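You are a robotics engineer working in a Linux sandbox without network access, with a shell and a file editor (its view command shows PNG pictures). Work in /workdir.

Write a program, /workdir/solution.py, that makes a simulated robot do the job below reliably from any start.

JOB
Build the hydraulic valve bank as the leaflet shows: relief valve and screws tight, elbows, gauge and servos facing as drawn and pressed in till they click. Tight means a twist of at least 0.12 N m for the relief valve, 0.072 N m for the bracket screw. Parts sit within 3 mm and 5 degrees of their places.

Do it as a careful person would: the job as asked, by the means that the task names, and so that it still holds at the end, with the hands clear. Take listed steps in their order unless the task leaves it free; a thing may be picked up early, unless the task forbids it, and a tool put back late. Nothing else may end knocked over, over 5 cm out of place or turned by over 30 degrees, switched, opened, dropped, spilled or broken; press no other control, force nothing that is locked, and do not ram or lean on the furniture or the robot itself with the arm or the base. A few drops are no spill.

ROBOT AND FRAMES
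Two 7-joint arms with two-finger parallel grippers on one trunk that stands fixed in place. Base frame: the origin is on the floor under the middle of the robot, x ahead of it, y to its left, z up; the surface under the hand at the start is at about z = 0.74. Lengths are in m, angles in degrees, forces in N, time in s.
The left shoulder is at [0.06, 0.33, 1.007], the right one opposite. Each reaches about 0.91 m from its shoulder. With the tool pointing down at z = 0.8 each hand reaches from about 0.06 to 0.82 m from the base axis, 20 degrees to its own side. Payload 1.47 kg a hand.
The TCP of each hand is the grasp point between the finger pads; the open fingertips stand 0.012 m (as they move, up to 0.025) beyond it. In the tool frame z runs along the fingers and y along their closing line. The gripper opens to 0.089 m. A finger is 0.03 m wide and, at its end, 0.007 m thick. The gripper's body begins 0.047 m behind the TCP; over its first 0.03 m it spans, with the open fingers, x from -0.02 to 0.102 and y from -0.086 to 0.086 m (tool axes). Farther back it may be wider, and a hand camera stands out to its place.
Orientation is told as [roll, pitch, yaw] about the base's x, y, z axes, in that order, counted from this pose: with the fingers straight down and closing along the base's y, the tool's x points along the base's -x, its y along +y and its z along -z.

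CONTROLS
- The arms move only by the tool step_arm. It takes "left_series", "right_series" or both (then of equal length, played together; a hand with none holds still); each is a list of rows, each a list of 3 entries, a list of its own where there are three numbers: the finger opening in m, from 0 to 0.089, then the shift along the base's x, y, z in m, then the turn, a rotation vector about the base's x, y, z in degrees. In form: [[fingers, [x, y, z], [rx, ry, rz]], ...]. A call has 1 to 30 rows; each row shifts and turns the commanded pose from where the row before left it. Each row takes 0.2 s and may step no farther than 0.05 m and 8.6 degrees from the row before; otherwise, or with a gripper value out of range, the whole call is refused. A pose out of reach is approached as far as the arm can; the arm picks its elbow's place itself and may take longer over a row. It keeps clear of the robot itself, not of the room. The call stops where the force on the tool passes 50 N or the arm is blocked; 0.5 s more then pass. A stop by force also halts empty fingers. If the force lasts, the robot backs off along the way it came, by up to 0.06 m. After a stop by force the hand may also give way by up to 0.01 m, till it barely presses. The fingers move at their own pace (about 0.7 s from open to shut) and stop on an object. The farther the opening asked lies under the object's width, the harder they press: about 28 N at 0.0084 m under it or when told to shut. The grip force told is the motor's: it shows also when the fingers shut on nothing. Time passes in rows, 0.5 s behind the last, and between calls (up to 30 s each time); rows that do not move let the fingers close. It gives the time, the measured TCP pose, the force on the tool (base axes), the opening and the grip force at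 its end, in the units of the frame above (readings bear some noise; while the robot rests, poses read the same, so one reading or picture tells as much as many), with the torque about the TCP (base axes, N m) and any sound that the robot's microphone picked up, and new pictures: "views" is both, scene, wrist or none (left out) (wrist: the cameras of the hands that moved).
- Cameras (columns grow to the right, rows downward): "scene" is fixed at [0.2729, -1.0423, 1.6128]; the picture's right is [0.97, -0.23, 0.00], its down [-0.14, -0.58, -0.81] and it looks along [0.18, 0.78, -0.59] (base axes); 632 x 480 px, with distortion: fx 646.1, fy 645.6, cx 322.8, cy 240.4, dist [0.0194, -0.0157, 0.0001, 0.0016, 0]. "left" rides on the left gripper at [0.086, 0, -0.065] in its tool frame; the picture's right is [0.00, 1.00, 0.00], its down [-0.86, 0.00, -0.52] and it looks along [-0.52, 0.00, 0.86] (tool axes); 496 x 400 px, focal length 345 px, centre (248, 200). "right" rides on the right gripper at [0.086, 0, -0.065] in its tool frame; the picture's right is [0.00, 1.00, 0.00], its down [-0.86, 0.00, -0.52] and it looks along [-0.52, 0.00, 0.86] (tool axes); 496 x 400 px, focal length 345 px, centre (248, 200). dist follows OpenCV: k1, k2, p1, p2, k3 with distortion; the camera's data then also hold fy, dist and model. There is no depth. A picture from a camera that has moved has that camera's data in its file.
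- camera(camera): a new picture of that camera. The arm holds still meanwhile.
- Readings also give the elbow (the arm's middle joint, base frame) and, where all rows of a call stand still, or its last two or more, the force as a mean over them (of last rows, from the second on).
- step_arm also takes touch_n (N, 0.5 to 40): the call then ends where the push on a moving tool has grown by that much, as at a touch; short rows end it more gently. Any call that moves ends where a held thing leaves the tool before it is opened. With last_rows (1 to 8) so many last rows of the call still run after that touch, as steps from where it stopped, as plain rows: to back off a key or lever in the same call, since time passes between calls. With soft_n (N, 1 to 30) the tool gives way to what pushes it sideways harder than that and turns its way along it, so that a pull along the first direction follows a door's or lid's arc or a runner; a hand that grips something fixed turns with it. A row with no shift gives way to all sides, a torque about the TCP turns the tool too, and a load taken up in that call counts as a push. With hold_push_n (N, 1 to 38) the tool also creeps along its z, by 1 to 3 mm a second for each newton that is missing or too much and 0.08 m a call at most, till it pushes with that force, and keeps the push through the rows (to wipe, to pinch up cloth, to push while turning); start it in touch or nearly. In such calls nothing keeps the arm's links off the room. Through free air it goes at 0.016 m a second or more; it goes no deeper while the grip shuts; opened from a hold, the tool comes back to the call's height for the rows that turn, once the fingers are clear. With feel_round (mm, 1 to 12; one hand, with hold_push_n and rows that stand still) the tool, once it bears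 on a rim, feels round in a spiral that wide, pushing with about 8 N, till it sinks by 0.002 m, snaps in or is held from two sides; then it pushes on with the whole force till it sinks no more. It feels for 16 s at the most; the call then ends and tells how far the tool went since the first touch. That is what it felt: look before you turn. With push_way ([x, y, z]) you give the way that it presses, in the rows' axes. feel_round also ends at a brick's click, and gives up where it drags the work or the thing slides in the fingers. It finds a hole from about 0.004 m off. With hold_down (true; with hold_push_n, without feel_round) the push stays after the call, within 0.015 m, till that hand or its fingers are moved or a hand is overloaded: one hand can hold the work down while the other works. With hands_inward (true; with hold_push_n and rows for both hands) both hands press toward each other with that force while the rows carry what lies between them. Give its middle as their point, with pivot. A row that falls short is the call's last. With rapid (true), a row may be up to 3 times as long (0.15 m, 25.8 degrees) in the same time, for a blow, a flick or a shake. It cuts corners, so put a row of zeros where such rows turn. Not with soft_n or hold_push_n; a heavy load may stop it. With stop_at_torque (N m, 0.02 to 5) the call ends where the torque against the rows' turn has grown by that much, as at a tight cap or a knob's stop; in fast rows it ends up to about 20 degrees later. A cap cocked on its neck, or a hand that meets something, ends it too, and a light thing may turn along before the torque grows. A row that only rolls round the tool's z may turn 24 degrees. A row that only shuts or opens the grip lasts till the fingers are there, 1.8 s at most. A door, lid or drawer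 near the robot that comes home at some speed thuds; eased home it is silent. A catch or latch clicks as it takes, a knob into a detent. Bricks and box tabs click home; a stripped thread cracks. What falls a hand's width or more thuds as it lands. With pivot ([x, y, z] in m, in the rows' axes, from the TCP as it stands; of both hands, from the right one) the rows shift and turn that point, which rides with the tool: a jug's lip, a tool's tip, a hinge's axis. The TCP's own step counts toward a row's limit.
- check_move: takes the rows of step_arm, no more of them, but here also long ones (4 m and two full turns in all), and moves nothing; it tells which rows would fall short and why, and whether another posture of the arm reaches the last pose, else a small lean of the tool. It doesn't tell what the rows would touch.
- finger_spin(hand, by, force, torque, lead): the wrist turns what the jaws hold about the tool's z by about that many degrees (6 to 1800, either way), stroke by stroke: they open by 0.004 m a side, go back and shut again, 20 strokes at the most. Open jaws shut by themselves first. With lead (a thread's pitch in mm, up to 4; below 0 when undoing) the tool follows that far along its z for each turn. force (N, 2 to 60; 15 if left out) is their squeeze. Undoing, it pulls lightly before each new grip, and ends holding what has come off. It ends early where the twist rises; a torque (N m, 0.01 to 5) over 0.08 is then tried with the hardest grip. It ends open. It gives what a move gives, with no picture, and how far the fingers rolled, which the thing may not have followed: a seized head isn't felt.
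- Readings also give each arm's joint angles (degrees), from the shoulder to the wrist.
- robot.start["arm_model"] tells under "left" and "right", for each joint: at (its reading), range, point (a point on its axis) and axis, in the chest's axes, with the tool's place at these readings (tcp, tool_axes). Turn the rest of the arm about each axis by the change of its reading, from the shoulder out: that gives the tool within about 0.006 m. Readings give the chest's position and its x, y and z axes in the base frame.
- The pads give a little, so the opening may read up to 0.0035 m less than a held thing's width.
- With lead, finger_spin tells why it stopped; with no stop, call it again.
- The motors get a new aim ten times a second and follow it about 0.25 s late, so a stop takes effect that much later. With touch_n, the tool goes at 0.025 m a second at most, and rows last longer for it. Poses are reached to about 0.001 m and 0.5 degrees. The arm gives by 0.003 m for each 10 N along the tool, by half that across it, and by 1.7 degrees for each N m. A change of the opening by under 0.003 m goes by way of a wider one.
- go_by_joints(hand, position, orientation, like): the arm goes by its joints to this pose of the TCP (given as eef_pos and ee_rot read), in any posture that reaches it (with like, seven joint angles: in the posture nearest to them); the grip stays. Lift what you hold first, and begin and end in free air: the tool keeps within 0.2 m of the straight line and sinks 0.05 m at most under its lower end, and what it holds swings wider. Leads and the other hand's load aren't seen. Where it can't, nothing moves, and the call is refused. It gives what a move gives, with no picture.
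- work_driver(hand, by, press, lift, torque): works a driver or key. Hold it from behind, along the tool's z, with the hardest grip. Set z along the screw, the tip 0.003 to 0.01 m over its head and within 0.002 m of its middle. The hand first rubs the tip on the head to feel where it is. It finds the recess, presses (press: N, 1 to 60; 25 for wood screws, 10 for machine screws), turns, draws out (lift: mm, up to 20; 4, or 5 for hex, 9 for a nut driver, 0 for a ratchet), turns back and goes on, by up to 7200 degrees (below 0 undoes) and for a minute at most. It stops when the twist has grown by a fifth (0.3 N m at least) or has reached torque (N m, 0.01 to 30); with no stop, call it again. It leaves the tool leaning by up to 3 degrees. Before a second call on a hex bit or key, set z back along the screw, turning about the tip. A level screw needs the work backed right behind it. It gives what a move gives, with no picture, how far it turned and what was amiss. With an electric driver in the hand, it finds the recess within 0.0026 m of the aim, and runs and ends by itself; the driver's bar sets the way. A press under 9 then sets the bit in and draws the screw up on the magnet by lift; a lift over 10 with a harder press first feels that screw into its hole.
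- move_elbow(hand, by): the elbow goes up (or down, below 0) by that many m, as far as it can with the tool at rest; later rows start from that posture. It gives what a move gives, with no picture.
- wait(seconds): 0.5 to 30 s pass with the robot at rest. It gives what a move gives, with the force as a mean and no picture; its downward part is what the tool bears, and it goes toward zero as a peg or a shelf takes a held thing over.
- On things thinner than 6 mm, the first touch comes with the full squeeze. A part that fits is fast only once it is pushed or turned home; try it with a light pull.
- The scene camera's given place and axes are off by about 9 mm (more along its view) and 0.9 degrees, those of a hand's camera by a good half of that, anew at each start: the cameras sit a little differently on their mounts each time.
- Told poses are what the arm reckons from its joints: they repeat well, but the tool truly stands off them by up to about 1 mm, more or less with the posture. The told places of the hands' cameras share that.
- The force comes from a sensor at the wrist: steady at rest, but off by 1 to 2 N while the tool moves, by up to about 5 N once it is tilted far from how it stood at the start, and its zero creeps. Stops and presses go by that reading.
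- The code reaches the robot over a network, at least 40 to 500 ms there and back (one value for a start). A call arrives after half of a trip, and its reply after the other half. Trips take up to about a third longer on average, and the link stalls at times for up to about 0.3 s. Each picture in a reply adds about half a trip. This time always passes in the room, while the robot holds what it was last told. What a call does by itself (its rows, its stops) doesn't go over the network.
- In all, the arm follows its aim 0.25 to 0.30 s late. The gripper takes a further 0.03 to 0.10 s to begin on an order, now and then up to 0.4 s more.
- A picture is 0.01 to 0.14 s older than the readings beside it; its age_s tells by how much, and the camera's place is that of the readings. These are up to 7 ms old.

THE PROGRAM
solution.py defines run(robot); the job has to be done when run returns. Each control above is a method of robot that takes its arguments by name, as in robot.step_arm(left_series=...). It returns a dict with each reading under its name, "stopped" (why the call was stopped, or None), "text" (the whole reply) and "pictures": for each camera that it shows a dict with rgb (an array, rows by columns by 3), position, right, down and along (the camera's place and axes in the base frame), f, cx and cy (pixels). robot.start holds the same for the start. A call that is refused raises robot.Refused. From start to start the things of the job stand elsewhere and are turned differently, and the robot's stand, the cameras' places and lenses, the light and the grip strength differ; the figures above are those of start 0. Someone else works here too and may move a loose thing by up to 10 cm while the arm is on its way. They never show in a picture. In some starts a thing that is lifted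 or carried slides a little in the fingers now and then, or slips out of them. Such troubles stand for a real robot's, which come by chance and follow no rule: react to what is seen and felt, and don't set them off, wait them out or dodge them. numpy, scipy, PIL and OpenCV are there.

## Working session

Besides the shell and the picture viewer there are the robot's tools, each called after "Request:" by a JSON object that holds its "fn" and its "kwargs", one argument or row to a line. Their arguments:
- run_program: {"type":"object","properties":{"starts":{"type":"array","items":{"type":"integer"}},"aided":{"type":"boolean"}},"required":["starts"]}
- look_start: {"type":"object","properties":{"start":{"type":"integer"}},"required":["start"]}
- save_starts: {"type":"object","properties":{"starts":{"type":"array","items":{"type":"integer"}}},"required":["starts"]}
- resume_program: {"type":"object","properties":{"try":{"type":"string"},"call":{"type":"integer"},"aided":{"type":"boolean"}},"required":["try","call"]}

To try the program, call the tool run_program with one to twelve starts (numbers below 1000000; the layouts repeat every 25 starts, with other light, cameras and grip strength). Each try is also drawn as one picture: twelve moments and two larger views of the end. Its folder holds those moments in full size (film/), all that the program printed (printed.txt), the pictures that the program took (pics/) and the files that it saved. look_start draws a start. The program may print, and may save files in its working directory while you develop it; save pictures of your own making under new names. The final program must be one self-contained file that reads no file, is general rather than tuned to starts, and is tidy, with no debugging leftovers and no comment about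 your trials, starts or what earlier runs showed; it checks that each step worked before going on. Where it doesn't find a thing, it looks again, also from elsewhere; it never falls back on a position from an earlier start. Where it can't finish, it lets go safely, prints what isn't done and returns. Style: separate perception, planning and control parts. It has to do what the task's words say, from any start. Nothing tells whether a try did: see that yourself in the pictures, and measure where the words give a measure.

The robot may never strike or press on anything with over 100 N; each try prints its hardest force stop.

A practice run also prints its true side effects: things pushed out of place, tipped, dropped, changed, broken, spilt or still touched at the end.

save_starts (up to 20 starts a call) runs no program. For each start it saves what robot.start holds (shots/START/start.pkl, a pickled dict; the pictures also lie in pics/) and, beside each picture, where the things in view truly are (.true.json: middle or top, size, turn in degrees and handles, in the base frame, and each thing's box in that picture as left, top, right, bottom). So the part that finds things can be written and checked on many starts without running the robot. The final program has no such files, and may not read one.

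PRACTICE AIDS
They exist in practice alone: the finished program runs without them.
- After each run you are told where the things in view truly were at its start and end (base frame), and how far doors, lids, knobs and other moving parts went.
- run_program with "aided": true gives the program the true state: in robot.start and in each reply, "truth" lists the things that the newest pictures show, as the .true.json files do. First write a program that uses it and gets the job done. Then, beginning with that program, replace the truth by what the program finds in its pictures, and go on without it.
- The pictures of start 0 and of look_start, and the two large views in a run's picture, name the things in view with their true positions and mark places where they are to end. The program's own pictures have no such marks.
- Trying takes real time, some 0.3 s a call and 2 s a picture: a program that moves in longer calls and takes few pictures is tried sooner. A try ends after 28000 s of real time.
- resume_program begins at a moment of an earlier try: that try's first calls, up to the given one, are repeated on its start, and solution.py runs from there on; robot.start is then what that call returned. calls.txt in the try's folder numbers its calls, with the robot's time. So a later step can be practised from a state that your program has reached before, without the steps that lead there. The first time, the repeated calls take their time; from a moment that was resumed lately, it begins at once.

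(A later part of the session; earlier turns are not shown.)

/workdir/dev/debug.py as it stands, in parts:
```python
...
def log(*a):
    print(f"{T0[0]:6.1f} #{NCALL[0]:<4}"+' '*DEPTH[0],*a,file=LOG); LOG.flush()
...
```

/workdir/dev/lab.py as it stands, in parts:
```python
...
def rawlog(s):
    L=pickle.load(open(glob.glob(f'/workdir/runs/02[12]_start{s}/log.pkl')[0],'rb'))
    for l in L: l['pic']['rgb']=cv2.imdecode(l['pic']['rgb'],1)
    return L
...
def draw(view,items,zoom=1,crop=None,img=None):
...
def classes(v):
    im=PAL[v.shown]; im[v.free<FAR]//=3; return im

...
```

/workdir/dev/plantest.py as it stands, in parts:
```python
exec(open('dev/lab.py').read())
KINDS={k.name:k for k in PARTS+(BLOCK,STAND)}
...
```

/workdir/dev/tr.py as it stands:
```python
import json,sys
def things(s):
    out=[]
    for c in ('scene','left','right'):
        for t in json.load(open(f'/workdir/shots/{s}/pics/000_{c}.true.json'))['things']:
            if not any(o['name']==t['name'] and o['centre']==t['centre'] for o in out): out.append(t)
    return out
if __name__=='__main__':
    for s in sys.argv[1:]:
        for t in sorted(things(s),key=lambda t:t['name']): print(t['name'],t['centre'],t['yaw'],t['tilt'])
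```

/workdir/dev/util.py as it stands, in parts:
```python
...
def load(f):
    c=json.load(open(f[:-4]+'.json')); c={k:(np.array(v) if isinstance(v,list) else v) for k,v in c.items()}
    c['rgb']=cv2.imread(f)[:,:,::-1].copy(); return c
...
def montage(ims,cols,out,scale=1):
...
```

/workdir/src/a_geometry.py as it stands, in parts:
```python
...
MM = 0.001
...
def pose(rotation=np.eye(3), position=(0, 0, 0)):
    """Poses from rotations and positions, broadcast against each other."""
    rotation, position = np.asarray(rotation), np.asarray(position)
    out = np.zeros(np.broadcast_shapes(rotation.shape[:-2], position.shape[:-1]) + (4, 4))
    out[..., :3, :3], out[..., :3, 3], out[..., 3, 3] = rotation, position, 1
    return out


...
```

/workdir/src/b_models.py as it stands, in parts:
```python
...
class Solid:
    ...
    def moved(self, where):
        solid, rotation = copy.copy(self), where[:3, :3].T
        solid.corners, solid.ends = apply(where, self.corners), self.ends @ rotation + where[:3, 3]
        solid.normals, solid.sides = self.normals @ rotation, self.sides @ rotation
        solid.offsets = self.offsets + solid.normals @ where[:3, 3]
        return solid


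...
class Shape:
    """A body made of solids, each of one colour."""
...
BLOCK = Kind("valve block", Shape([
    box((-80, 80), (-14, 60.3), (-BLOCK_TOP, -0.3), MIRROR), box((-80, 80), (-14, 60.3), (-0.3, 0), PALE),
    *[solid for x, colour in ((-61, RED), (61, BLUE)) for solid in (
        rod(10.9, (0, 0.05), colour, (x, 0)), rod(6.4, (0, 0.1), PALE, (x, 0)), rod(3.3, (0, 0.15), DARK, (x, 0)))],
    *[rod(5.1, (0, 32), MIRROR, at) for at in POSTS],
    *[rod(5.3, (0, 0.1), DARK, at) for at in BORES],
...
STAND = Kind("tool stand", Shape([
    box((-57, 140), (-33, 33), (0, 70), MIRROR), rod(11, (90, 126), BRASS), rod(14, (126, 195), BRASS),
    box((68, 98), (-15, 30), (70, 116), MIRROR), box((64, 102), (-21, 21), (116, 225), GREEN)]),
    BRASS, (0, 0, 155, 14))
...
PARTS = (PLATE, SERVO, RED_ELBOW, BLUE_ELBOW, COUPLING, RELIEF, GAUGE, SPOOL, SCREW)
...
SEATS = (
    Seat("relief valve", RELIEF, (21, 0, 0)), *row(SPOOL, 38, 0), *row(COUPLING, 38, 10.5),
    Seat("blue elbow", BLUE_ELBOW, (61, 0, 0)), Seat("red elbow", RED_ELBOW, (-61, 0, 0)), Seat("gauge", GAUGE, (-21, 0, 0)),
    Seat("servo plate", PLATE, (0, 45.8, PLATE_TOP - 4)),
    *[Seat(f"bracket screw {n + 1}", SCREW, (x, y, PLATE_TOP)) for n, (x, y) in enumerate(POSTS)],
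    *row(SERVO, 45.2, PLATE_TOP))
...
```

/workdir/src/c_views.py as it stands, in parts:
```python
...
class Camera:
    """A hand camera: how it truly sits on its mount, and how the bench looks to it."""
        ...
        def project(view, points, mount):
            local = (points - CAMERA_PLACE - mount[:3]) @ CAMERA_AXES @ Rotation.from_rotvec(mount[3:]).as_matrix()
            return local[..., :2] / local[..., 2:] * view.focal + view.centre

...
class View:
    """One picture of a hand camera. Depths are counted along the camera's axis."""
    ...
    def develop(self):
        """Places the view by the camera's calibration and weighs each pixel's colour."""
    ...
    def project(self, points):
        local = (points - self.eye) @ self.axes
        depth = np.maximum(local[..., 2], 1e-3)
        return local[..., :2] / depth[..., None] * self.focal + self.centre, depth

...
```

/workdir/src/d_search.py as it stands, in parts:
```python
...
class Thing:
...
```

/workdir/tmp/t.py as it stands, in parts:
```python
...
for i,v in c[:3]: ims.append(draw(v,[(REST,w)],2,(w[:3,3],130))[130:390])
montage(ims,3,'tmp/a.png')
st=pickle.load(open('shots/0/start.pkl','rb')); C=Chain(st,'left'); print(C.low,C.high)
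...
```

Request:
{"fn": "run_program", "kwargs": {
  "starts": [7,0,8],
  "aided": true
}}

```text
start 7: the program ran to its end; ended at 478 s after 209 calls; force stops 0; side effects: none; picture: runs/023_start7/film.png
truly, at the start (base frame, m): valve block middle [0.565, 0.037, 0.767], turned -95.0 degrees; valve spool middle [0.403, 0.204, 0.756], turned 148.0 degrees; shaft coupling middle [0.477, 0.338, 0.748], turned -123.0 degrees; valve spool middle [0.689, 0.164, 0.756], turned 96.0 degrees; shaft coupling middle [0.464, 0.071, 0.748], turned 30.0 degrees; valve spool middle [0.436, -0.098, 0.756], turned 9.0 degrees; shaft coupling middle [0.683, 0.096, 0.748], turned -103.0 degrees; servo plate middle [0.673, -0.02, 0.754], turned -95.0 degrees; valve servo middle [0.55, 0.355, 0.747], turned -163.0 degrees; valve servo middle [0.475, -0.026, 0.747], turned 174.0 degrees; valve servo middle [0.734, 0.329, 0.747], turned 15.0 degrees; red elbow middle [0.493, -0.089, 0.746], turned -98.0 degrees; blue elbow middle [0.419, -0.038, 0.746], turned 22.0 degrees; pressure gauge middle [0.6, -0.111, 0.754], turned 98.0 degrees; relief valve middle [0.419, -0.304, 0.754], turned -90.0 degrees; bracket screw middle [0.754, 0.033, 0.748], turned 10.0 degrees
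truly, at the end (base frame, m): valve block middle [0.561, 0.035, 0.767], turned -101.0 degrees; valve spool middle [0.558, 0.006, 0.769], turned -150.0 degrees; shaft coupling middle [0.578, 0.004, 0.77], turned -65.0 degrees; valve spool middle [0.577, 0.069, 0.761], turned -135.0 degrees; shaft coupling middle [0.57, 0.033, 0.78], turned 35.0 degrees; valve spool middle [0.57, 0.033, 0.761], turned 112.0 degrees; shaft coupling middle [0.577, 0.069, 0.78], turned -67.0 degrees; servo plate middle [0.673, -0.02, 0.754], turned -95.0 degrees; valve servo middle [0.55, 0.355, 0.747], turned -163.0 degrees; valve servo middle [0.475, -0.026, 0.747], turned 174.0 degrees; red elbow middle [0.493, -0.089, 0.746], turned -98.0 degrees; blue elbow middle [0.419, -0.038, 0.746], turned 22.0 degrees; pressure gauge middle [0.6, -0.111, 0.754], turned 98.0 degrees; relief valve middle [0.529, 0.02, 0.767], turned 96.0 degrees; bracket screw middle [0.474, -0.333, 0.748], turned -27.0 degrees; quick coupler middle [0.471, -0.574, 0.756], turned -100.0 degrees
Not done: coupling 3, blue elbow, red elbow, gauge, servo plate, bracket screw 1, bracket screw 2, servo 1, servo 2, servo 3

  File "solution.py", line 1836, in g
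    try: r=f(self,*a,**k)
           ~^^^^^^^^^^^^^
  File "solution.py", line 1752, in fill
    self.step(seat)
    ~~~~~~~~~^^^^^^
  File "solution.py", line 1740, in step
    self.check(seat)
    ~~~~~~~~~~^^^^^^
  File "solution.py", line 1836, in g
    try: r=f(self,*a,**k)
           ~^^^^^^^^^^^^^
  File "solution.py", line 1693, in check
    views = self.inspect(self.placed.middle, earlier=views[:steep])
                                                     ~~~~~^^^^^^^^
TypeError: slice indices must be integers or None or have an __index__ method

start 0: the program ran to its end; ended at 300 s after 120 calls; force stops 0; side effects: none; picture: runs/023_start0/film.png
truly, at the start (base frame, m): valve block middle [0.564, -0.005, 0.767], turned -96.0 degrees; valve spool middle [0.537, 0.166, 0.756], turned 146.0 degrees; shaft coupling middle [0.725, 0.225, 0.748], turned -162.0 degrees; valve spool middle [0.475, 0.078, 0.756], turned 41.0 degrees; shaft coupling middle [0.476, 0.313, 0.748], turned 82.0 degrees; valve spool middle [0.441, -0.011, 0.756], turned -161.0 degrees; shaft coupling middle [0.729, 0.261, 0.748], turned -128.0 degrees; servo plate middle [0.67, -0.013, 0.754], turned -88.0 degrees; valve servo middle [0.538, 0.255, 0.747], turned 45.0 degrees; valve servo middle [0.608, 0.338, 0.747], turned -63.0 degrees; valve servo middle [0.651, 0.248, 0.758], turned -14.0 degrees; red elbow middle [0.409, -0.084, 0.746], turned 10.0 degrees; blue elbow middle [0.404, -0.342, 0.746], turned -90.0 degrees; pressure gauge middle [0.517, -0.307, 0.754], turned 82.0 degrees; relief valve middle [0.413, -0.196, 0.754], turned -171.0 degrees; bracket screw middle [0.559, -0.317, 0.748], turned -111.0 degrees
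truly, at the end (base frame, m): valve block middle [0.571, -0.015, 0.767], turned -120.0 degrees; valve spool middle [0.537, 0.166, 0.756], turned 146.0 degrees; shaft coupling middle [0.725, 0.225, 0.748], turned -162.0 degrees; valve spool middle [0.475, 0.078, 0.756], turned 41.0 degrees; shaft coupling middle [0.476, 0.313, 0.748], turned 82.0 degrees; valve spool middle [0.441, -0.011, 0.756], turned -161.0 degrees; shaft coupling middle [0.729, 0.261, 0.748], turned -128.0 degrees; servo plate middle [0.67, -0.013, 0.754], turned -88.0 degrees; valve servo middle [0.538, 0.255, 0.747], turned 45.0 degrees; valve servo middle [0.608, 0.338, 0.747], turned -63.0 degrees; valve servo middle [0.651, 0.248, 0.758], turned -14.0 degrees; red elbow middle [0.409, -0.084, 0.746], turned 10.0 degrees; blue elbow middle [0.404, -0.342, 0.746], turned -90.0 degrees; pressure gauge middle [0.517, -0.307, 0.754], turned 82.0 degrees; relief valve middle [0.536, -0.019, 0.767], turned 26.0 degrees; bracket screw middle [0.559, -0.317, 0.748], turned -111.0 degrees
Not done: relief valve, spool 1, spool 2, spool 3, coupling 1, coupling 2, coupling 3, blue elbow, red elbow, gauge, servo plate, bracket screw 1, bracket screw 2, servo 1, servo 2, servo 3

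start 8: the program ran to its end; ended at 216 s after 95 calls; force stops 0; side effects: none; picture: runs/023_start8/film.png
truly, at the start (base frame, m): valve block middle [0.542, -0.022, 0.767], turned 79.0 degrees; valve spool middle [0.425, 0.173, 0.756], turned -62.0 degrees; shaft coupling middle [0.64, 0.064, 0.748], turned 59.0 degrees; valve spool middle [0.438, 0.302, 0.756], turned 144.0 degrees; shaft coupling middle [0.7, 0.199, 0.748], turned 38.0 degrees; valve spool middle [0.5, 0.308, 0.756], turned -103.0 degrees; shaft coupling middle [0.513, -0.147, 0.748], turned -100.0 degrees; servo plate middle [0.672, -0.044, 0.754], turned -92.0 degrees; valve servo middle [0.594, 0.336, 0.747], turned -113.0 degrees; valve servo middle [0.55, 0.179, 0.747], turned -46.0 degrees; valve servo middle [0.675, 0.278, 0.747], turned 107.0 degrees; red elbow middle [0.53, -0.294, 0.746], turned 170.0 degrees; blue elbow middle [0.694, -0.168, 0.746], turned 52.0 degrees; pressure gauge middle [0.41, -0.043, 0.754], turned 67.0 degrees; relief valve middle [0.436, -0.405, 0.754], turned 143.0 degrees; bracket screw middle [0.487, -0.38, 0.748], turned 177.0 degrees
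truly, at the end (base frame, m): valve spool middle [0.438, 0.302, 0.756], turned 144.0 degrees; valve spool middle [0.5, 0.308, 0.756], turned -103.0 degrees; valve servo middle [0.594, 0.336, 0.747], turned -113.0 degrees; valve servo middle [0.675, 0.278, 0.747], turned 107.0 degrees; bracket screw middle [0.487, -0.38, 0.748], turned 177.0 degrees; quick coupler middle [0.471, -0.624, 0.756], turned -100.0 degrees; lifting magnet middle [0.47, -0.725, 0.762], turned -90.0 degrees; breaker attachment middle [0.597, -0.696, 0.756], turned -35.0 degrees; cross screwdriver middle [0.631, -0.341, 0.841], turned -92.0 degrees
Not done: relief valve, spool 1, spool 2, spool 3, coupling 1, coupling 2, coupling 3, blue elbow, red elbow, gauge, servo plate, bracket screw 1, bracket screw 2, servo 1, servo 2, servo 3

  File "solution.py", line 1836, in g
    try: r=f(self,*a,**k)
           ~^^^^^^^^^^^^^
  File "solution.py", line 1752, in fill
    self.step(seat)
    ~~~~~~~~~^^^^^^
  File "solution.py", line 1740, in step
    self.check(seat)
    ~~~~~~~~~~^^^^^^
  File "solution.py", line 1836, in g
    try: r=f(self,*a,**k)
           ~^^^^^^^^^^^^^
  File "solution.py", line 1693, in check
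    views = self.inspect(self.placed.middle, earlier=views[:steep])
                                                     ~~~~~^^^^^^^^
TypeError: slice indices must be integers or None or have an __index__ method
```

```bash
cd /workdir; sed -n '/fill relief/,/fill spool 2/p' runs/023_start7/log.txt | cut -c1-230; tail -1 runs/023_start7/log.txt
```

```text
  83.8 #57   fill relief valve
  83.8 #57    pick relief valve m0.85 [ 420.  -305.1  748. ] yaw-0.6 up[  0   0 100] e[ 1.  -1.1  0. ] tyaw-90.0 tilt0 relief valve
  83.8 #57     = grasp (left [ 420.  -302.1  779.7] tilt10 q[ 54  60   8  60  -2  52 -31], hold w22 slant10 [-2.5 -0.  31.7]) 
  83.8 #57     travel left [ 420.1 -294.2  854. ] tilt10 q[ 54  52   9  61  -2  59 -31] 0.0224
 112.2 #61     ~ follow 21 (v61) relief valve m0.86 [ 416.3 -306.7  748.1] yaw0.8 up[  0   0 100] e[-2.7 -2.8  0.1] tyaw-90.0 tilt0
 112.2 #61          moved [-3.7 -1.7  0.1] [0.  0.  1.4]
 116.5 #62      . step {'touch_n': 6} [ 416.6 -302.1  795.6] f [0.3 0.  0.5] tz0.0 gap29.6 g0.1 j7 -28.9 
 118.9 #63      . step {'touch_n': 4} [ 416.8 -304.6  780.2] f [0.2 0.2 0.2] tz0.0 gap29.6 g0.0 j7 -28.9 
 120.1 #64      . step {'touch_n': 4} [ 417.1 -303.4  779.4] f [0.3 0.5 0.3] tz-0.01 gap29.6 g0.2 j7 -29.3 
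 124.2 #67     ~ follow 22 (v67) relief valve m0.90 [ 416.1 -305.6  790.2] yaw0.4 up[  1  -5 100] e[-0.9 -1.3 -0.8] tyaw-90.0 tilt1
 124.2 #67          moved [-0.1  0.7 -1.5] [-2.8 -0.1 -0. ]
 124.2 #67    = seating (-75, 0.0033) 
 124.2 #67    insert relief valve -75 0.0033
 124.2 #67     travel left [534.9  17.8 836.4] tilt7 q[ 32  31   3  96  -8  58 140] 0.0224
 129.6 #69     ~ follow 23 (v69) relief valve m0.91 [534.9  18.8 802.8] yaw-169.8 up[  0  -1 100] e[-0.1 -1.3 -1.2] tyaw99.0 tilt3
 129.6 #69          moved [-0.1 -0.4 -0. ] [ 0.7 -0.  -0. ]
 129.6 #69     ~ follow 24 (v69) valve block m0.94 [535.8  38.2 760.4] yaw-94.9 up[  0   1 100] e[-0.8 -1.2] tyaw-95.0
 133.2 #70      . step {'touch_n': 4} [534.4  16.1 814.2] f [0.5 0.3 0.4] tz0.0 gap22.8 g28.2 j7 139.9 
 133.2 #71     ~ follow 25 (v71) relief valve m0.91 [534.3  16.6 781.2] yaw-170.0 up[  0  -2 100] e[-0.7 -0.5 -0.8] tyaw99.0 tilt4
 133.2 #71          moved [ 0.   0.1 -0.1] [ 0.9  0.2 -0. ]
 133.2 #71     ~ follow 26 (v71) valve block m0.96 [535.6  38.1 761. ] yaw-95.0 up[  0   1 100] e[-1.  -1.4] tyaw-95.0
 135.4 #72      . step {'touch_n': 4} [533.8  17.3 806.3] f [0.5 0.4 0.4] tz0.01 gap22.8 g28.1 j7 139.1 
 135.4 #73     ~ follow 27 (v73) relief valve m0.91 [533.8  16.9 773.1] yaw-170.0 up[  0   1 100] e[-0.2  0.  -1.9] tyaw99.0 tilt5
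 135.4 #73          moved [ 0.  -0.  -0.2] [-0.4 -0.  -0. ]
 135.4 #73     ~ follow 28 (v73) valve block m0.96 [536.   38.7 760.3] yaw-95.0 up[  0   0 100] e[-0.6 -0.8] tyaw-95.0
 137.4 #74      . step {'touch_n': 4} [533.9  17.9 804.1] f [0.5 0.1 0.1] tz0.01 gap22.8 g28.6 j7 139.4 
 139.7 #75      . step {'touch_n': 3} [533.9  18.5 796.9] f [0.2 0.4 0.4] tz0.01 gap22.8 g28.0 j7 139.5 stopped in row 6 (left hand): TOUCH; the commanded pose now li
 143.0 #77    check relief valve
 143.0 #78      ~ follow 29 (v78) valve block m0.96 [535.6  39.4 761.1] yaw-95.1 up[  0   0 100] e[-1.  -1.1] tyaw-95.0
 143.0 #78      ~ seated 30 (v78) relief valve m0.94 [533.9  18.8 764.4] yaw-93.3 up[  1   1 100] e[-0.2 -0.1 -0.6] tyaw99.0 tilt0
 143.0 #78           off [-0.3  0.1  3.4]
 143.0 #78     = find_placed -1.816 
 143.0 #78     fasten relief valve -1.816
 143.0 #78      = last_grip (left [533.9  18.8 797.4] tilt0 q[ 29  31   5 105  -4  45   2], hold w22 slant0 [ 0.  0. 33.]) 
 143.0 #78      travel left [533.9  18.8 842.4] tilt0 q[ 29  26   5 103  -3  51   2] 0.0224
 147.8 #80       ~ follow 31 (v80) valve block m0.95 [535.5  38.7 760.3] yaw-95.2 up[  0   0 100] e[-1.1 -1.9] tyaw-95.0
 147.8 #80       ~ seated 32 (v80) relief valve m0.91 [533.9  17.9 763.6] yaw-91.2 up[  0  -2 100] e[-0.  -1.1 -1.4] tyaw99.0 tilt0
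 147.8 #80            off [-0.1  0.3  3.3]
 147.8 #80      = find_placed -4.042 
 151.0 #81       . step {'touch_n': 6} [534.2  18.5 813. ] f [0.3 0.1 0.2] tz0.0 gap29.6 g0.1 j7 3.0 
 153.6 #82       . step {'touch_n': 4} [534.6  17.2 796.6] f [0.1 0.2 0.2] tz0.0 gap29.6 g0.0 j7 3.3 
 154.7 #83       . step {'touch_n': 4} [533.5  17.7 796.7] f [0.5 0.3 0.2] tz0.0 gap29.6 g0.0 j7 3.3 
 205.7 #85       . fing {'by': 900, 'force': 15, 'torque': 0.14, 'lead': 1.0} [534.2  18.6 794.6] f [ 0.4  0.2 -0.3] tz0.01 gap34.4 g0.1 j7 -158.4 fingers rolled: 900.0|strokes: 6
 229.3 #86       . fing {'by': 900, 'force': 15, 'torque': 0.14, 'lead': 1.0} [533.7  18.8 794.3] f [ 0.4  0.4 -0.3] tz0.01 gap34.4 g0.0 j7 -99.1 fingers rolled: 140.0|strokes: 3|stopped: the twist at the wrist rose to the torque 
 232.4 #88    check relief valve
 232.4 #89      ~ follow 33 (v89) valve block m0.93 [535.   39.  760.4] yaw-96.2 up[  0   0 100] e[-0.7 -1.1] tyaw-96.0
 232.4 #89      ~ seated 34 (v89) relief valve m0.95 [532.6  18.  760.2] yaw-92.9 up[ -1   1 100] e[-0.5 -2.  -0.8] tyaw101.0 tilt0
 232.4 #89           off [ 0.1 -0.1 -0.2]
 232.4 #89     = find_placed -3.277 
 232.4 #89   fill spool 1
 232.4 #89    pick spool m0.87 [690.1 161.7 756. ] yaw-8.0 up[  0   0 100] e[ 1.1 -2.3  0.1] tyaw96.0 tilt0 spool 1
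 232.4 #89     = grasp (left [685.3 168.1 780.5] tilt0 q[ 14  47   1  80  -1  53 142], hold w15 slant0 [-8.   0.  24.5]) 
 232.4 #89     travel left [685.2 168.1 855.5] tilt0 q[ 14  41   1  77   0  62 142] 0.0146
 243.4 #92     ~ follow 35 (v92) spool m0.92 [689.1 163.1 755.9] yaw-7.5 up[  0   0 100] e[ 0.1 -0.9  0. ] tyaw96.0 tilt0
 243.4 #92          moved [-1.   1.4 -0. ] [ 0.1 -0.2  0.5]
 247.4 #93      . step {'touch_n': 6} [684.3 169.2 797.2] f [0.3 0.3 0. ] tz0.01 gap21.6 g0.2 j7 141.8 
 250.1 #94      . step {'touch_n': 4} [684.1 169.4 779.6] f [ 0.5  0.  -0.1] tz0.0 gap21.6 g0.0 j7 142.3 
 251.3 #95      . step {'touch_n': 4} [684.3 169.6 780. ] f [ 0.1  0.1 -0.2] tz0.01 gap21.6 g0.1 j7 141.6 
 254.6 #98     ~ follow 36 (v98) spool m0.80 [688.9 162.5 800.4] yaw-7.5 up[  2  -2 100] e[-0.1 -1.5 -1.5] tyaw95.0 tilt0
 254.6 #98          moved [-0.1 -0.3 -1.2] [-1.3 -0.5 -0. ]
 254.6 #98    = seating (-135, 0.001429) 
 254.6 #98    insert spool 1 -135 0.001429
 254.6 #98     travel left [575.7  63.2 836.7] tilt1 q[ 24  29   4 100  -1  51 -69] 0.0146
 263.1 #102    ~ follow 37 (v102) spool m0.85 [575.2  70.5 811.2] yaw128.6 up[ -1   0 100] e[-1.8 -0.5 -1.7] tyaw-128.0 tilt2
 263.1 #102         moved [-0.3 -0.  -0.5] [-0.3  0.1  0. ]
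 263.1 #102    ~ follow 38 (v102) valve block m0.93 [533.9  38.7 760.8] yaw-96.3 up[  0  -1 100] e[-1.7 -1.4] tyaw-96.0
 266.1 #103     . step {'touch_n': 4} [575.8  63.4 814.7] f [ 0.1  0.5 -0.3] tz0.01 gap14.8 g27.7 j7 -67.7 
 266.1 #104    ~ follow 39 (v104) spool m0.87 [576.7  71.1 788.8] yaw128.7 up[ -1   0 100] e[-0.3  0.1 -2.1] tyaw-128.0 tilt1
 266.1 #104         moved [ 0.1  0.1 -0. ] [-0.4 -0.  -0. ]
 266.1 #104    ~ follow 40 (v104) valve block m0.93 [535.2  39.2 760.7] yaw-96.3 up[  0  -1 100] e[-0.4 -0.9] tyaw-96.0
 268.1 #105     . step {'touch_n': 4} [576.3  62.7 806.5] f [ 0.6  0.3 -0.4] tz0.01 gap14.8 g28.3 j7 -67.6 
 268.1 #106    ~ follow 41 (v106) spool m0.87 [577.   70.5 780.5] yaw128.7 up[ -1   1 100] e[ 0.  -0.5 -2.4] tyaw-128.0 tilt1
 268.1 #106         moved [ 0.   0.  -0.1] [-0.4  0.   0. ]
 268.1 #106    ~ follow 42 (v106) valve block m0.93 [535.   39.  760.5] yaw-96.3 up[  0   0 100] e[-0.7 -1.2] tyaw-96.0
 270.1 #107     . step {'touch_n': 4} [576.1  62.4 804.4] f [ 0.3  0.2 -0.4] tz0.01 gap14.8 g28.5 j7 -66.8 
 272.0 #108     . step {'touch_n': 3} [576.4  62.7 801.3] f [ 0.2  0.5 -0.1] tz0.0 gap14.8 g28.1 j7 -66.8 stopped in row 5 (left hand): TOUCH; the commanded pose now li
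 275.5 #109     . step {'hold_push_n': 8, 'feel_round': 4, 'push_way': [0, 0, -1]} [575.8  63.4 787.2] f [0.5 0.7 0.5] tz0.0 gap14.8 g27.9 j7 -66.2 the left tool went since the first touch: [-0.0009, 0.0009, -0.0139]|stopped in ro
 278.6 #111   check spool 1
 278.6 #112     ~ follow 43 (v112) valve block m0.93 [535.   39.1 760.8] yaw-96.2 up[  0   0 100] e[-0.7 -1. ] tyaw-96.0
 278.6 #112     ~ seated 44 (v112) spool m0.60 [576.8  70.9 760.7] yaw-96.2 up[  0  -1 100] e[-0.2 -1.1 -0.2] tyaw-130.0 tilt0
 278.6 #112          off [-0.1  0.1 -0.3]
 278.6 #112    = find_placed 0.001317 
 278.6 #112  fill spool 2
 478.2 #209  END real 432.9230968952179 cpu 60.50948845
```

```bash
cd /workdir; sed -n '/fill relief/,$p' runs/023_start0/log.txt | cut -c1-260 | grep -v "moved\|off \[" | tail -n +18 | head -60
```

```text
 137.0 #76      ~ fit 22 (v76, v74) relief valve m0.71 [ 424.8 -149.9  747.7] yaw-102.9 up[91  0 42] e[ 1.  -0.6  1.2] tyaw177.0 tilt63
 137.0 #76     = search (relief valve m0.71 [ 424.8 -149.9  747.7] yaw-102.9 up[91  0 42] e[ 1.  -0.6  1.2] tyaw177.0 tilt63) 
 137.0 #76    pick relief valve m0.71 [ 424.8 -149.9  747.7] yaw-102.9 up[91  0 42] e[ 1.  -0.6  1.2] tyaw177.0 tilt63 relief valve
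 137.0 #76     = grasp (left [ 429.4 -129.9  769.6] tilt25 q[ 36  33  13 112  34  26  93], hold w22 slant40 [-9.3  0.  28.6]) 
 137.0 #76     travel left [ 433.6 -111.4  840.4] tilt25 q[ 35  23  11 114  32  34  96] 0.0224
 143.2 #79     ~ follow 23 (v79) relief valve m0.91 [ 424.3 -148.9  747.7] yaw-104.3 up[91  0 42] e[0.7 0.4 1.3] tyaw177.0 tilt63
 147.1 #80      . step {'touch_n': 6} [ 430.  -129.2  786.5] f [ 0.4 -0.4  0.1] tz-0.03 gap28.8 g0.2 j7 93.5 
 149.8 #81      . step {'touch_n': 4} [ 429.1 -129.1  769.8] f [-0.2  0.1  1.2] tz0.0 gap28.8 g0.0 j7 92.2 
 152.9 #84     ~ follow 24 (v84) relief valve m0.93 [ 424.  -149.3  791.5] yaw-104.1 up[92  0 40] e[0.4 0.  0.9] tyaw176.0 tilt65
 152.9 #84    = seating (-120, 0.0033) 
 152.9 #84    insert relief valve -120 0.0033
 152.9 #84     travel left [524.4 -13.2 831.2] tilt41 q[ 34  23   3 136   5 -20  -4] 0.0224
 157.3 #86     ~ follow 25 (v86) relief valve m0.94 [534.5 -20.9 804. ] yaw144.2 up[  1   0 100] e[ 0.5 -1.   2. ] tyaw77.0 tilt1
 157.3 #86     ~ follow 26 (v86) valve block m0.94 [537.   -3.6 763. ] yaw-95.8 up[  0   0 100] e[ 1.4 -1.5] tyaw-96.0
 160.0 #87      . step {'touch_n': 4} [524.1 -16.5 809.8] f [ 0.4 -0.4 -0.1] tz0.02 gap22.8 g27.7 j7 -2.8 
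 160.0 #88     ~ follow 27 (v88) relief valve m0.94 [534.4 -24.  782.4] yaw144.2 up[  0   0 100] e[ 0.4 -1.   2.4] tyaw77.0 tilt2
 160.0 #88     ~ follow 28 (v88) valve block m0.93 [537.   -3.4 762.2] yaw-95.8 up[  0   0 100] e[ 1.4 -1.3] tyaw-96.0
 162.0 #89      . step {'touch_n': 4} [525.1 -16.8 803. ] f [ 0.2  0.  -0.3] tz-0.01 gap22.8 g27.6 j7 -2.7 
 162.0 #90     ~ follow 29 (v90) relief valve m0.95 [535.3 -24.3 775.4] yaw144.1 up[  1   0 100] e[ 0.4 -1.4  1.4] tyaw77.0 tilt2
 162.0 #90     ~ follow 30 (v90) valve block m0.94 [536.9  -3.6 761.7] yaw-95.8 up[  0   1 100] e[ 1.2 -1.5] tyaw-96.0
 163.7 #91      . step {'touch_n': 4} [524.  -16.5 798.8] f [ 0.5 -0.5  0. ] tz0.01 gap22.8 g28.0 j7 -2.3 
 165.4 #92      . step {'touch_n': 3} [524.8 -17.  798.1] f [ 0.2 -0.5  1. ] tz0.03 gap22.8 g27.8 j7 -2.3 stopped in row 5 (left hand): TOUCH; the commanded pose now li
 183.0 #93      . step {'hold_push_n': 8, 'feel_round': 4, 'push_way': [0, 0, -1]} [524.8 -16.3 793.5] f [-0.2  3.8  7.4] tz0.0 gap22.8 g27.6 j7 -2.7 the left tool went since the first touch: [0.0006, 0.0005, -0.0002]
 186.5 #95    check relief valve
 186.5 #96      ~ follow 31 (v96) valve block m0.94 [538.6  -2.3 762.3] yaw-98.0 up[  0   0 100] e[ 0.8 -1.3] tyaw-98.0
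 186.5 #96      ~ seated 32 (v96) relief valve m0.98 [535.6 -23.2 767.8] yaw-98.1 up[ -1   0 100] e[ 0.6 -1.3  2.8] tyaw78.0 tilt0
 186.5 #96     = find_placed 0.1174 
 186.5 #96     fasten relief valve 0.1174
 186.5 #96      = last_grip (left [535.6 -23.2 800.7] tilt0 q[ 32  35   5  97  -4  48 -29], hold w22 slant0 [-0. -0. 33.]) 
 186.5 #96      travel left [535.6 -23.2 845.7] tilt0 q[ 32  31   5  96  -3  54 -29] 0.0224
 193.2 #101      ~ follow 33 (v101) valve block m0.94 [538.3  -1.9 761.8] yaw-98.1 up[  0   0 100] e[ 0.5 -0.9] tyaw-98.0
 193.2 #101      ~ seated 34 (v101) relief valve m0.96 [535.3 -22.7 764.6] yaw-101.9 up[ -2  -1 100] e[ 0.3 -0.8 -0.4] tyaw78.0 tilt0
 193.2 #101     = find_placed 3.794 
 196.2 #102      . step {'touch_n': 6} [534.9 -22.1 813.1] f [ 0.2 -0.1  0.1] tz0.01 gap29.6 g0.1 j7 -28.0 
 198.7 #103      . step {'touch_n': 4} [535.7 -23.4 798.4] f [0.  0.1 0.4] tz0.01 gap29.6 g0.0 j7 -28.7 
 199.8 #104      . step {'touch_n': 4} [536.3 -22.3 797.6] f [0.4 0.1 0.2] tz0.01 gap29.6 g0.1 j7 -27.9 
 260.3 #106      . fing {'by': 900, 'force': 15, 'torque': 0.14, 'lead': 1.0} [534.5 -21.1 794. ] f [0.1 0.3 0. ] tz0.01 gap34.4 g0.0 j7 -23.8 fingers rolled: 900.0|strokes: 7
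 285.5 #107      . fing {'by': 900, 'force': 15, 'torque': 0.14, 'lead': 1.0} [536.4 -20.  792.7] f [0.1 0.1 0.1] tz0.01 gap34.4 g0.1 j7 -16.0 fingers rolled: 232.0|strokes: 4|stopped: the twist at the wrist rose to the torque asked for
 288.4 #109   check relief valve
 288.4 #110     ~ follow 35 (v110) valve block m0.31 [543.7  -4.4 761.7] yaw-102.3 up[  0   0 100] e[0.5 4.5] tyaw-120.0
 288.4 #110   PRINT relief valve: the block is not where it was
 288.4 #110   check relief valve
 288.4 #111     ~ follow 36 (v111) valve block m0.29 [538.7   1.3 761.5] yaw-97.9 up[  1  -1 100] e[-4.1 12.4] tyaw-120.0
 288.4 #111   PRINT relief valve: the block is not where it was
 288.4 #111   check relief valve
 288.4 #112     ~ follow 37 (v112) valve block m0.30 [539.4   0.9 761.4] yaw-98.1 up[  2   0 100] e[-3.4 11.9] tyaw-120.0
 288.4 #112   PRINT relief valve: the block is not where it was
 288.4 #112   check relief valve
 288.4 #113     ~ follow 38 (v113) valve block m0.29 [538.7   1.4 761.2] yaw-97.9 up[  1  -1 100] e[-4.1 12.5] tyaw-120.0
 288.4 #113   PRINT relief valve: the block is not where it was
 288.4 #113   check relief valve
 288.4 #114     ~ follow 39 (v114) valve block m0.32 [542.8  -4.4 762.6] yaw-101.5 up[ -1   0 100] e[-0.3  4.9] tyaw-120.0
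 288.4 #114   PRINT relief valve: the block is not where it was
 288.4 #114   check relief valve
 288.4 #115     ~ follow 40 (v115) valve block m0.29 [539.    1.2 761.5] yaw-98.0 up[  1  -1 100] e[-3.8 12.2] tyaw-120.0
 288.4 #115   PRINT relief valve: the block is not where it was
 288.4 #115   check relief valve
 288.4 #116     ~ follow 41 (v116) valve block m0.29 [538.5   1.4 761. ] yaw-97.8 up[  1  -1 100] e[-4.3 12.6] tyaw-120.0
 288.4 #116   PRINT relief valve: the block is not where it was
 288.4 #116   check relief valve
```

```bash
cd /workdir; sed -n '/fill spool 3/,$p' runs/023_start7/log.txt | cut -c1-200 | grep -v "valve block" | head -48;  sed -n '/fill relief/,$p' runs/023_start8/log.txt | cut -c1-200 | grep -v "valve block" | head -40
```

```text
 337.5 #132  fill spool 3
 337.5 #132   pick spool m0.88 [404.1 201.4 755.9] yaw-0.4 up[  0   0 100] e[ 1.1 -2.6  0. ] tyaw148.0 tilt0 spool 3
 337.5 #132    = grasp (left [404.1 201.3 781.4] tilt0 q[  20    3    1  150    0   27 -130], hold w15 slant0 [-0.  -0.  25.5]) 
 337.5 #132    travel left [404.1 201.3 856.4] tilt0 q[  20   -9    1  147    0   42 -130] 0.0146
 343.4 #134    ~ follow 55 (v134) spool m0.91 [402.1 203.1 755.9] yaw0.3 up[  0   0 100] e[-0.9 -0.9  0. ] tyaw148.0 tilt0
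 343.4 #134         moved [-1.9  1.7 -0. ] [ 0.  -0.   0.7]
 347.4 #135     . step {'touch_n': 6} [402.8 202.3 798.2] f [ 0.4  0.2 -0.3] tz-0.01 gap21.6 g0.0 j7 -129.0 
 350.1 #136     . step {'touch_n': 4} [402.2 203.1 781.3] f [ 0.7 -0.3 -0.1] tz0.0 gap21.6 g0.2 j7 -128.5 
 353.4 #139    ~ follow 56 (v139) spool m0.82 [401.9 203.5 801.2] yaw0.6 up[  3   2 100] e[-1.1 -1.5 -0.7] tyaw148.0 tilt0
 353.4 #139         moved [ 0.3 -0.   0.8] [ 1.  -1.8  0. ]
 353.4 #139   = seating (-180, 0.002857) 
 353.4 #139   insert spool 3 -180 0.002857
 353.4 #139    travel left [562.   -2.4 836.5] tilt2 q[ 28  32   6  95  -2  51 -37] 0.0146
 357.4 #141    ~ follow 57 (v141) spool m0.86 [561.6  -0.7 808.8] yaw78.5 up[ -3  -2 100] e[-0.4  0.3 -3.1] tyaw-134.0 tilt2
 357.4 #141         moved [-1.   2.6 -3.4] [-1.7 -0.8  0. ]
 360.4 #142     . step {'touch_n': 4} [563.4  -6.5 816.3] f [ 0.7  0.6 -0.2] tz0.01 gap14.8 g27.7 j7 -35.5 
 360.4 #143    ~ follow 59 (v143) spool m0.89 [561.3  -1.3 785.6] yaw78.9 up[ -3  -2 100] e[-1.7  2.7 -6.3] tyaw-133.0 tilt0
 360.4 #143         moved [-1.   2.4 -2.8] [-2.1 -0.9  0. ]
 362.7 #144     . step {'touch_n': 4} [564.4  -8.9 811.4] f [ 0.3  0.1 -0.2] tz0.01 gap14.8 g27.9 j7 -34.3 
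 362.7 #145    ~ follow 61 (v145) spool m0.87 [562.   -2.6 780.8] yaw78.5 up[  0  -1 100] e[-2.   3.4 -7.1] tyaw-134.0 tilt3
 362.7 #145         moved [ 0.1 -0.3 -0.2] [-0.8 -0.3  0. ]
 364.6 #146     . step {'touch_n': 4} [564.6  -9.3 809.1] f [ 0.7  0.2 -0.1] tz0.01 gap14.8 g27.7 j7 -34.1 
 367.0 #147     . step {'touch_n': 3} [564.8  -9.4 803.2] f [ 0.5  0.  -0.3] tz0.01 gap14.8 g27.7 j7 -34.0 stopped in row 7 (left hand): TOUCH; the commanded pose now li
 370.0 #149   check spool 3
 370.0 #150     ~ seated 64 (v150) spool m0.71 [561.8  -2.5 773.7] yaw-102.0 up[  0   0 100] e[  1.8 -10.5   4.8] tyaw-148.0 tilt74
 370.0 #150          off [-0.2 -0.1 13.6]
 370.0 #150    = find_placed 0.6246 
 370.0 #150  fill coupling 1
 370.0 #150   pick coupling m0.82 [683.3  93.4 740. ] yaw-5.7 up[  0   0 100] e[ 0.3 -2.6  0.2] tyaw-103.0 tilt0 coupling 1
 370.0 #150    = grasp (left [683.3  93.4 771.4] tilt0 q[  21   52    0   72    0   56 -135], hold w15 slant0 [-0.  -0.  31.5]) 
 370.0 #150    travel left [683.1  93.4 846.4] tilt0 q[  21   46    0   69    0   64 -135] 0.0148
 377.0 #152    ~ follow 65 (v152) coupling m0.89 [681.8  94.7 739.9] yaw-2.7 up[  0   0 100] e[-1.3 -1.3  0.1] tyaw-103.0 tilt0
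 377.0 #152         moved [-1.6  1.3 -0.1] [ 0.1 -0.1  3.1]
 380.9 #153     . step {'touch_n': 6} [681.   94.5 786.7] f [0.7 0.  0.5] tz0.01 gap21.6 g0.2 j7 -132.6 
 383.4 #154     . step {'touch_n': 4} [681.5  94.4 771.4] f [0.8 0.4 0. ] tz0.0 gap21.6 g0.0 j7 -132.5 
 386.6 #157    ~ follow 66 (v157) coupling m0.61 [682.6  94.7 784.8] yaw-2.8 up[  6   4 100] e[-1.  -1.6 -1. ] tyaw-103.0 tilt0
 386.6 #157         moved [ 0.5 -0.   0.2] [ 1.9 -3.5 -0. ]
 386.6 #157   = seating (135, 0) 
 386.6 #157   insert coupling 1 135 0
 386.6 #157    travel left [576.5  69.5 842.4] tilt4 q[ 23  28   3 100   3  52 -93] 0.0148
 389.4 #159    ~ follow 67 (v159) coupling m0.77 [575.9  68.  811.7] yaw33.7 up[  0   1 100] e[-0.1 -2.  -0.1] tyaw-67.0 tilt4
 389.4 #159         moved [ 0.   0.2 -0.2] [ 0.5 -0.2 -0. ]
 392.4 #160     . step {'touch_n': 4} [576.7  69.3 820. ] f [1.  0.2 0. ] tz0.0 gap14.8 g27.8 j7 -92.7 
 392.4 #161    ~ follow 69 (v161) coupling m0.83 [577.3  69.6 785.8] yaw33.5 up[ -1  -1 100] e[ 0.3  0.8 -2.9] tyaw-67.0 tilt4
 392.4 #161         moved [ 0.8  1.9 -2.8] [-1.3  0.7 -0. ]
 394.6 #162     . step {'touch_n': 4} [575.7  67.4 815.7] f [ 1.1  0.2 -0.1] tz0.0 gap14.8 g28.2 j7 -91.0 
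 394.6 #163    ~ follow 71 (v163) coupling m0.82 [575.9  67.9 782.1] yaw34.0 up[ -1   0 100] e[-0.  -0.1 -2.6] tyaw-66.0 tilt3
 394.6 #163         moved [-0.3 -0.6  0.6] [-0.2  0.2 -0. ]
  68.1 #57   fill relief valve
  68.1 #57    pick relief valve m0.90 [ 438.  -405.6  748. ] yaw-0.7 up[  0   0 100] e[ 2.  -0.6  0. ] tyaw143.0 tilt0 relief valve
  68.1 #57     = grasp (right [ 438.  -405.6  780. ] tilt0 q[-11   6   0 147   0  28 -26], hold w22 slant0 [ 0.  0. 32.]) [5s]
  68.1 #57     travel right [ 438.  -405.6  855. ] tilt0 q[-11  -6   0 144   0  42 -26] 0.0224
  68.1 #57      park
  68.1 #57       travel left [ 369.6  594.  1049.9] tilt31 q[-38 -37  -3 148  -3  38   2] 0.06
  97.9 #62     ~ follow 20 (v62) relief valve m0.90 [ 437.3 -405.1  748.1] yaw2.4 up[  0   0 100] e[ 1.3 -0.1  0.1] tyaw143.0 tilt0
  97.9 #62          moved [-0.7  0.6  0.1] [0.  0.  3.2]
 101.4 #63      . step {'touch_n': 6} [ 437.9 -405.3  796.8] f [0.2 0.  0. ] tz0.0 gap29.6 g0.1 j7 -28.5 
 104.0 #64      . step {'touch_n': 4} [ 436.3 -405.5  779. ] f [-0.1  0.3 -0.5] tz0.0 gap29.6 g0.1 j7 -28.5 
 104.8 #65      . step {'touch_n': 4} [ 437.4 -404.8  780. ] f [0.5 0.3 0.4] tz-0.01 gap29.6 g0.1 j7 -28.4 
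 107.6 #68     ~ follow 21 (v68) relief valve m0.82 [ 435.8 -405.6  792.7] yaw2.3 up[ -4   0 100] e[-0.   0.4 -0.3] tyaw143.0 tilt0
 107.6 #68          moved [-1.3 -0.6 -0.7] [-0.7  2.2 -0. ]
 107.6 #68    = seating (-60, 0.0033) 
 107.6 #68    insert relief valve -60 0.0033
 107.6 #68     travel right [575.5  -7.6 837.2] tilt2 q[32 33  0 94  0 51 -2] 0.0224
 114.5 #72     ~ follow 22 (v72) relief valve m0.62 [573.8  -5.8 804.3] yaw19.0 up[ -1   0 100] e[-0.1  0.2 -1.7] tyaw160.0 tilt2
 114.5 #72          moved [-0.7 -0.6 -0.8] [-0.4  0.5 -0. ]
 116.9 #73      . step {'touch_n': 4} [574.9  -6.  813.2] f [0.1 0.2 0.1] tz0.0 gap22.8 g24.8 j7 -1.2 
 116.9 #74     ~ follow 24 (v74) relief valve m0.40 [574.3  -6.8 779. ] yaw19.1 up[  3   0 100] e[ 0.2  0.2 -2. ] tyaw160.0 tilt3
 116.9 #74          moved [-0.2 -0.  -0.7] [ 0.9 -1.3  0. ]
 118.6 #75      . step {'touch_n': 4} [575.3  -6.3 808. ] f [0.2 0.2 0.4] tz-0.01 gap22.8 g24.6 j7 -1.6 
 118.6 #76     ~ follow 26 (v76) relief valve m0.37 [573.4  -7.7 773.6] yaw19.1 up[ -2   0 100] e[-0.5 -0.7 -2.4] tyaw160.0 tilt1
 118.6 #76          moved [-0.3 -0.3 -0.2] [-0.5  0.7  0. ]
 120.1 #77      . step {'touch_n': 4} [575.1  -5.8 804.4] f [-0.1 -0.1 -0.6] tz-0.01 gap22.8 g24.8 j7 -1.9 
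 121.7 #78      . step {'touch_n': 3} [575.1  -6.1 800.8] f [ 0.1 -0.4  0.3] tz-0.01 gap22.8 g24.9 j7 -1.9 stopped in row 4 (right hand): TOUCH; the commanded pose now l
 124.2 #80    check relief valve
 124.2 #81      ~ seated 29 (v81) relief valve m0.43 [574.4  -6.9 763.7] yaw77.7 up[  0   2 100] e[ 0.5  0.1 -1.3] tyaw159.0 tilt0
 124.2 #81           off [ 0.3 -0.2  3.7]
 124.2 #81     = find_placed 1.55 
 124.2 #81     fasten relief valve 1.55
 124.2 #81      = last_grip (right [574.4  -6.9 796.7] tilt0 q[ 32  38   0  93   0  50 -31], hold w22 slant0 [ 0.  0. 33.]) 
 124.2 #81      travel right [574.4  -6.9 841.7] tilt0 q[ 32  34   0  91   0  55 -31] 0.0224
 126.5 #83       ~ seated 31 (v83) relief valve m0.51 [574.   -6.9 764.1] yaw75.7 up[ -2   1 100] e[ 0.   0.2 -0.9] tyaw159.0 tilt0
 126.5 #83            off [ 0.2 -0.1  3.6]
 126.5 #83      = find_placed 3.429 
 128.9 #84       . step {'touch_n': 6} [573.2  -7.2 813.1] f [0.2 0.1 0. ] tz-0.01 gap29.6 g0.1 j7 -29.1 
 131.4 #85       . step {'touch_n': 4} [574.   -6.4 797.2] f [0.  0.  0.2] tz-0.01 gap29.6 g0.1 j7 -30.0 
 182.7 #87       . fing {'by': 900, 'force': 15, 'torque': 0.14, 'lead': 1.0} [572.6  -7.8 795.1] f [0.3 0.2 0.3] tz-0.01 gap34.3 g0.0 j7 138.2 fingers rolled: 900.0|strokes: 6
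 205.1 #88       . fing {'by': 900, 'force': 15, 'torque': 0.14, 'lead': 1.0} [573.   -7.9 794.2] f [0.3 0.2 0.6] tz-0.01 gap34.3 g0.0 j7 86.7 fingers rolled: 161.0|strokes: 3|stopped: the twist at th
```

```bash
cd /workdir; cat >> dev/lab.py <<'E'

KINDS={k.name:k for k in PARTS+(BLOCK,STAND)}
class Run:
    def __init__(s,name):
        s.dir=glob.glob(f'/workdir/runs/{name}')[0]; s.D=pickle.load(open(s.dir+'/log.pkl','rb')); s.cams={}
        for h,(m,b) in s.D['cams'].items(): c=Camera(); c.mount,c.bench=m,b; s.cams[h]=c
        s.raw={v['n']:v for v in s.D['views']}; s.fits=s.D['fits']
    def view(s,n,develop=True):
        d=s.raw[n]; a=d['axes']
        v=View(s.cams[d['side']],dict(rgb=cv2.imdecode(d['png'],1),right=a[:,0],down=a[:,1],along=a[:,2],f=d['f'],cx=d['c'][0]+.5,cy=d['c'][1]+.5),d['tool'],d['gap']); v.n=n; v.truth=d['truth']; v.side=d['side']
        return v.develop() if develop else v
    def thing(s,i):
        f=s.fits[i]; k=KINDS[f['kind']]
        if k is BLOCK and f['fitted']:
            k=replace(BLOCK,shape=Shape(BLOCK.shape.solids+[so.moved(pose(position=np.multiply(se.place,MM))) for se in SEATS if se.name in f['fitted'] for so in se.kind.shape.solids]))
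        return Thing(k,f['pose'],f['merit'])
    def show(s,i,cls=True,size=240,k=0):
        t=s.thing(i); v=s.view(s.fits[i]['views'][k]); r=int(min(250,max(30,1.7*t.kind.shape.radius*v.focal/v.project(t.middle)[1])))
        out=[draw(v,[(t.kind.shape,t.pose)],zoom=size/2/r,crop=(t.middle,r))]
        if cls: out.append(draw(v,[],zoom=size/2/r,crop=(t.middle,r),img=classes(v)))
        out=[cv2.resize(o,(size,size)) for o in out]
        cv2.putText(out[0],f"{i} {t.merit:.2f}",(2,14),0,.5,(255,255,255),2); cv2.putText(out[0],f"{i} {t.merit:.2f}",(2,14),0,.5,(0,0,0),1)
        return out
E
cat > dev/show.py <<'E'
exec(open('dev/lab.py').read())
ims=[]; cls=True; size=240; cols=6
for a in sys.argv[1:]:
    if a=='-n': cls=False
    elif a.startswith('-s'): size=int(a[2:]); cols=1440//size
    elif '_' in a: R=Run(a.replace('_','_start'))
    elif a[0]=='v': ims.append(cv2.resize(R.view(int(a[1:]),False).rgb.astype(np.uint8),(size,size)))
    else: ims+=R.show(int(a),cls,size)
montage(ims,cols,'tmp/a.png')
E
python dev/show.py 023_7 56 57 59 64 66 69 023_8 21 22 24 26 29 31;  sed -n '/fill relief/,$p' runs/023_start0/log.txt | cut -c1-200 | head -16
```

```text
  75.7 #57   fill relief valve
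  75.7 #57    pick relief valve m0.79 [ 413.9 -193.2  747.7] yaw8.3 up[  0   0 100] e[ 0.9  2.8 -0.3] tyaw-171.0 tilt0 relief valve
  75.7 #57     = grasp (left [ 413.9 -193.2  779.7] tilt0 q[ 51  44   6  85  -5  51 142], hold w22 slant0 [ 0.  0. 32.]) [3s]
  75.7 #57     travel left [ 413.9 -193.1  854.7] tilt0 q[ 51  38   6  82  -4  60 142] 0.0224
 108.5 #61     ~ follow 20 (v61) relief valve m0.88 [ 413.1 -195.7  747.8] yaw9.1 up[  0   0 100] e[ 0.1  0.3 -0.2] tyaw-171.0 tilt0
 108.5 #61          moved [-0.8 -2.5  0. ] [-0.   0.   0.8]
 113.1 #62      . step {'touch_n': 6} [ 414.4 -197.   796. ] f [0.1 0.  0.2] tz0.0 gap29.6 g0.1 j7 142.7 
 115.8 #63      . step {'touch_n': 4} [ 413.3 -195.6  778.9] f [ 0.3 -0.1  0.1] tz0.0 gap29.6 g0.1 j7 143.0 
 116.8 #64      . step {'touch_n': 4} [ 413.3 -195.6  780.2] f [ 0.1 -0.3  0.2] tz0.01 gap29.6 g0.1 j7 143.0 
 121.3 #67    PRINT relief valve: the fingers did not shut squarely on the relief valve
 121.3 #67    examine relief valve m0.79 [ 413.1 -195.7  747.8] yaw9.1 up[  0   0 100] e[ 0.1  0.3 -0.2] tyaw-171.0 tilt0
 121.3 #67     travel left [ 400.  -218.4  810.4] tilt16 q[ 54  54  16  63 -27  76 134] 0.06
 124.5 #70     travel left [ 413.1 -186.2  815.5] tilt0 q[ 49  40   9  86  -7  54 -30] 0.06
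 129.5 #72      ~ fit 21 (v70, v72) relief valve m0.71 [ 424.7 -149.2  746.2] yaw-101.9 up[90  0 43] e[ 0.8  0.1 -0.2] tyaw177.0 tilt63
 129.5 #72     = search (relief valve m0.71 [ 424.7 -149.2  746.2] yaw-101.9 up[90  0 43] e[ 0.8  0.1 -0.2] tyaw177.0 tilt63) 
 129.5 #72    examine relief valve m0.71 [ 424.7 -149.2  746.2] yaw-101.9 up[90  0 43] e[ 0.8  0.1 -0.2] tyaw177.0 tilt63
```

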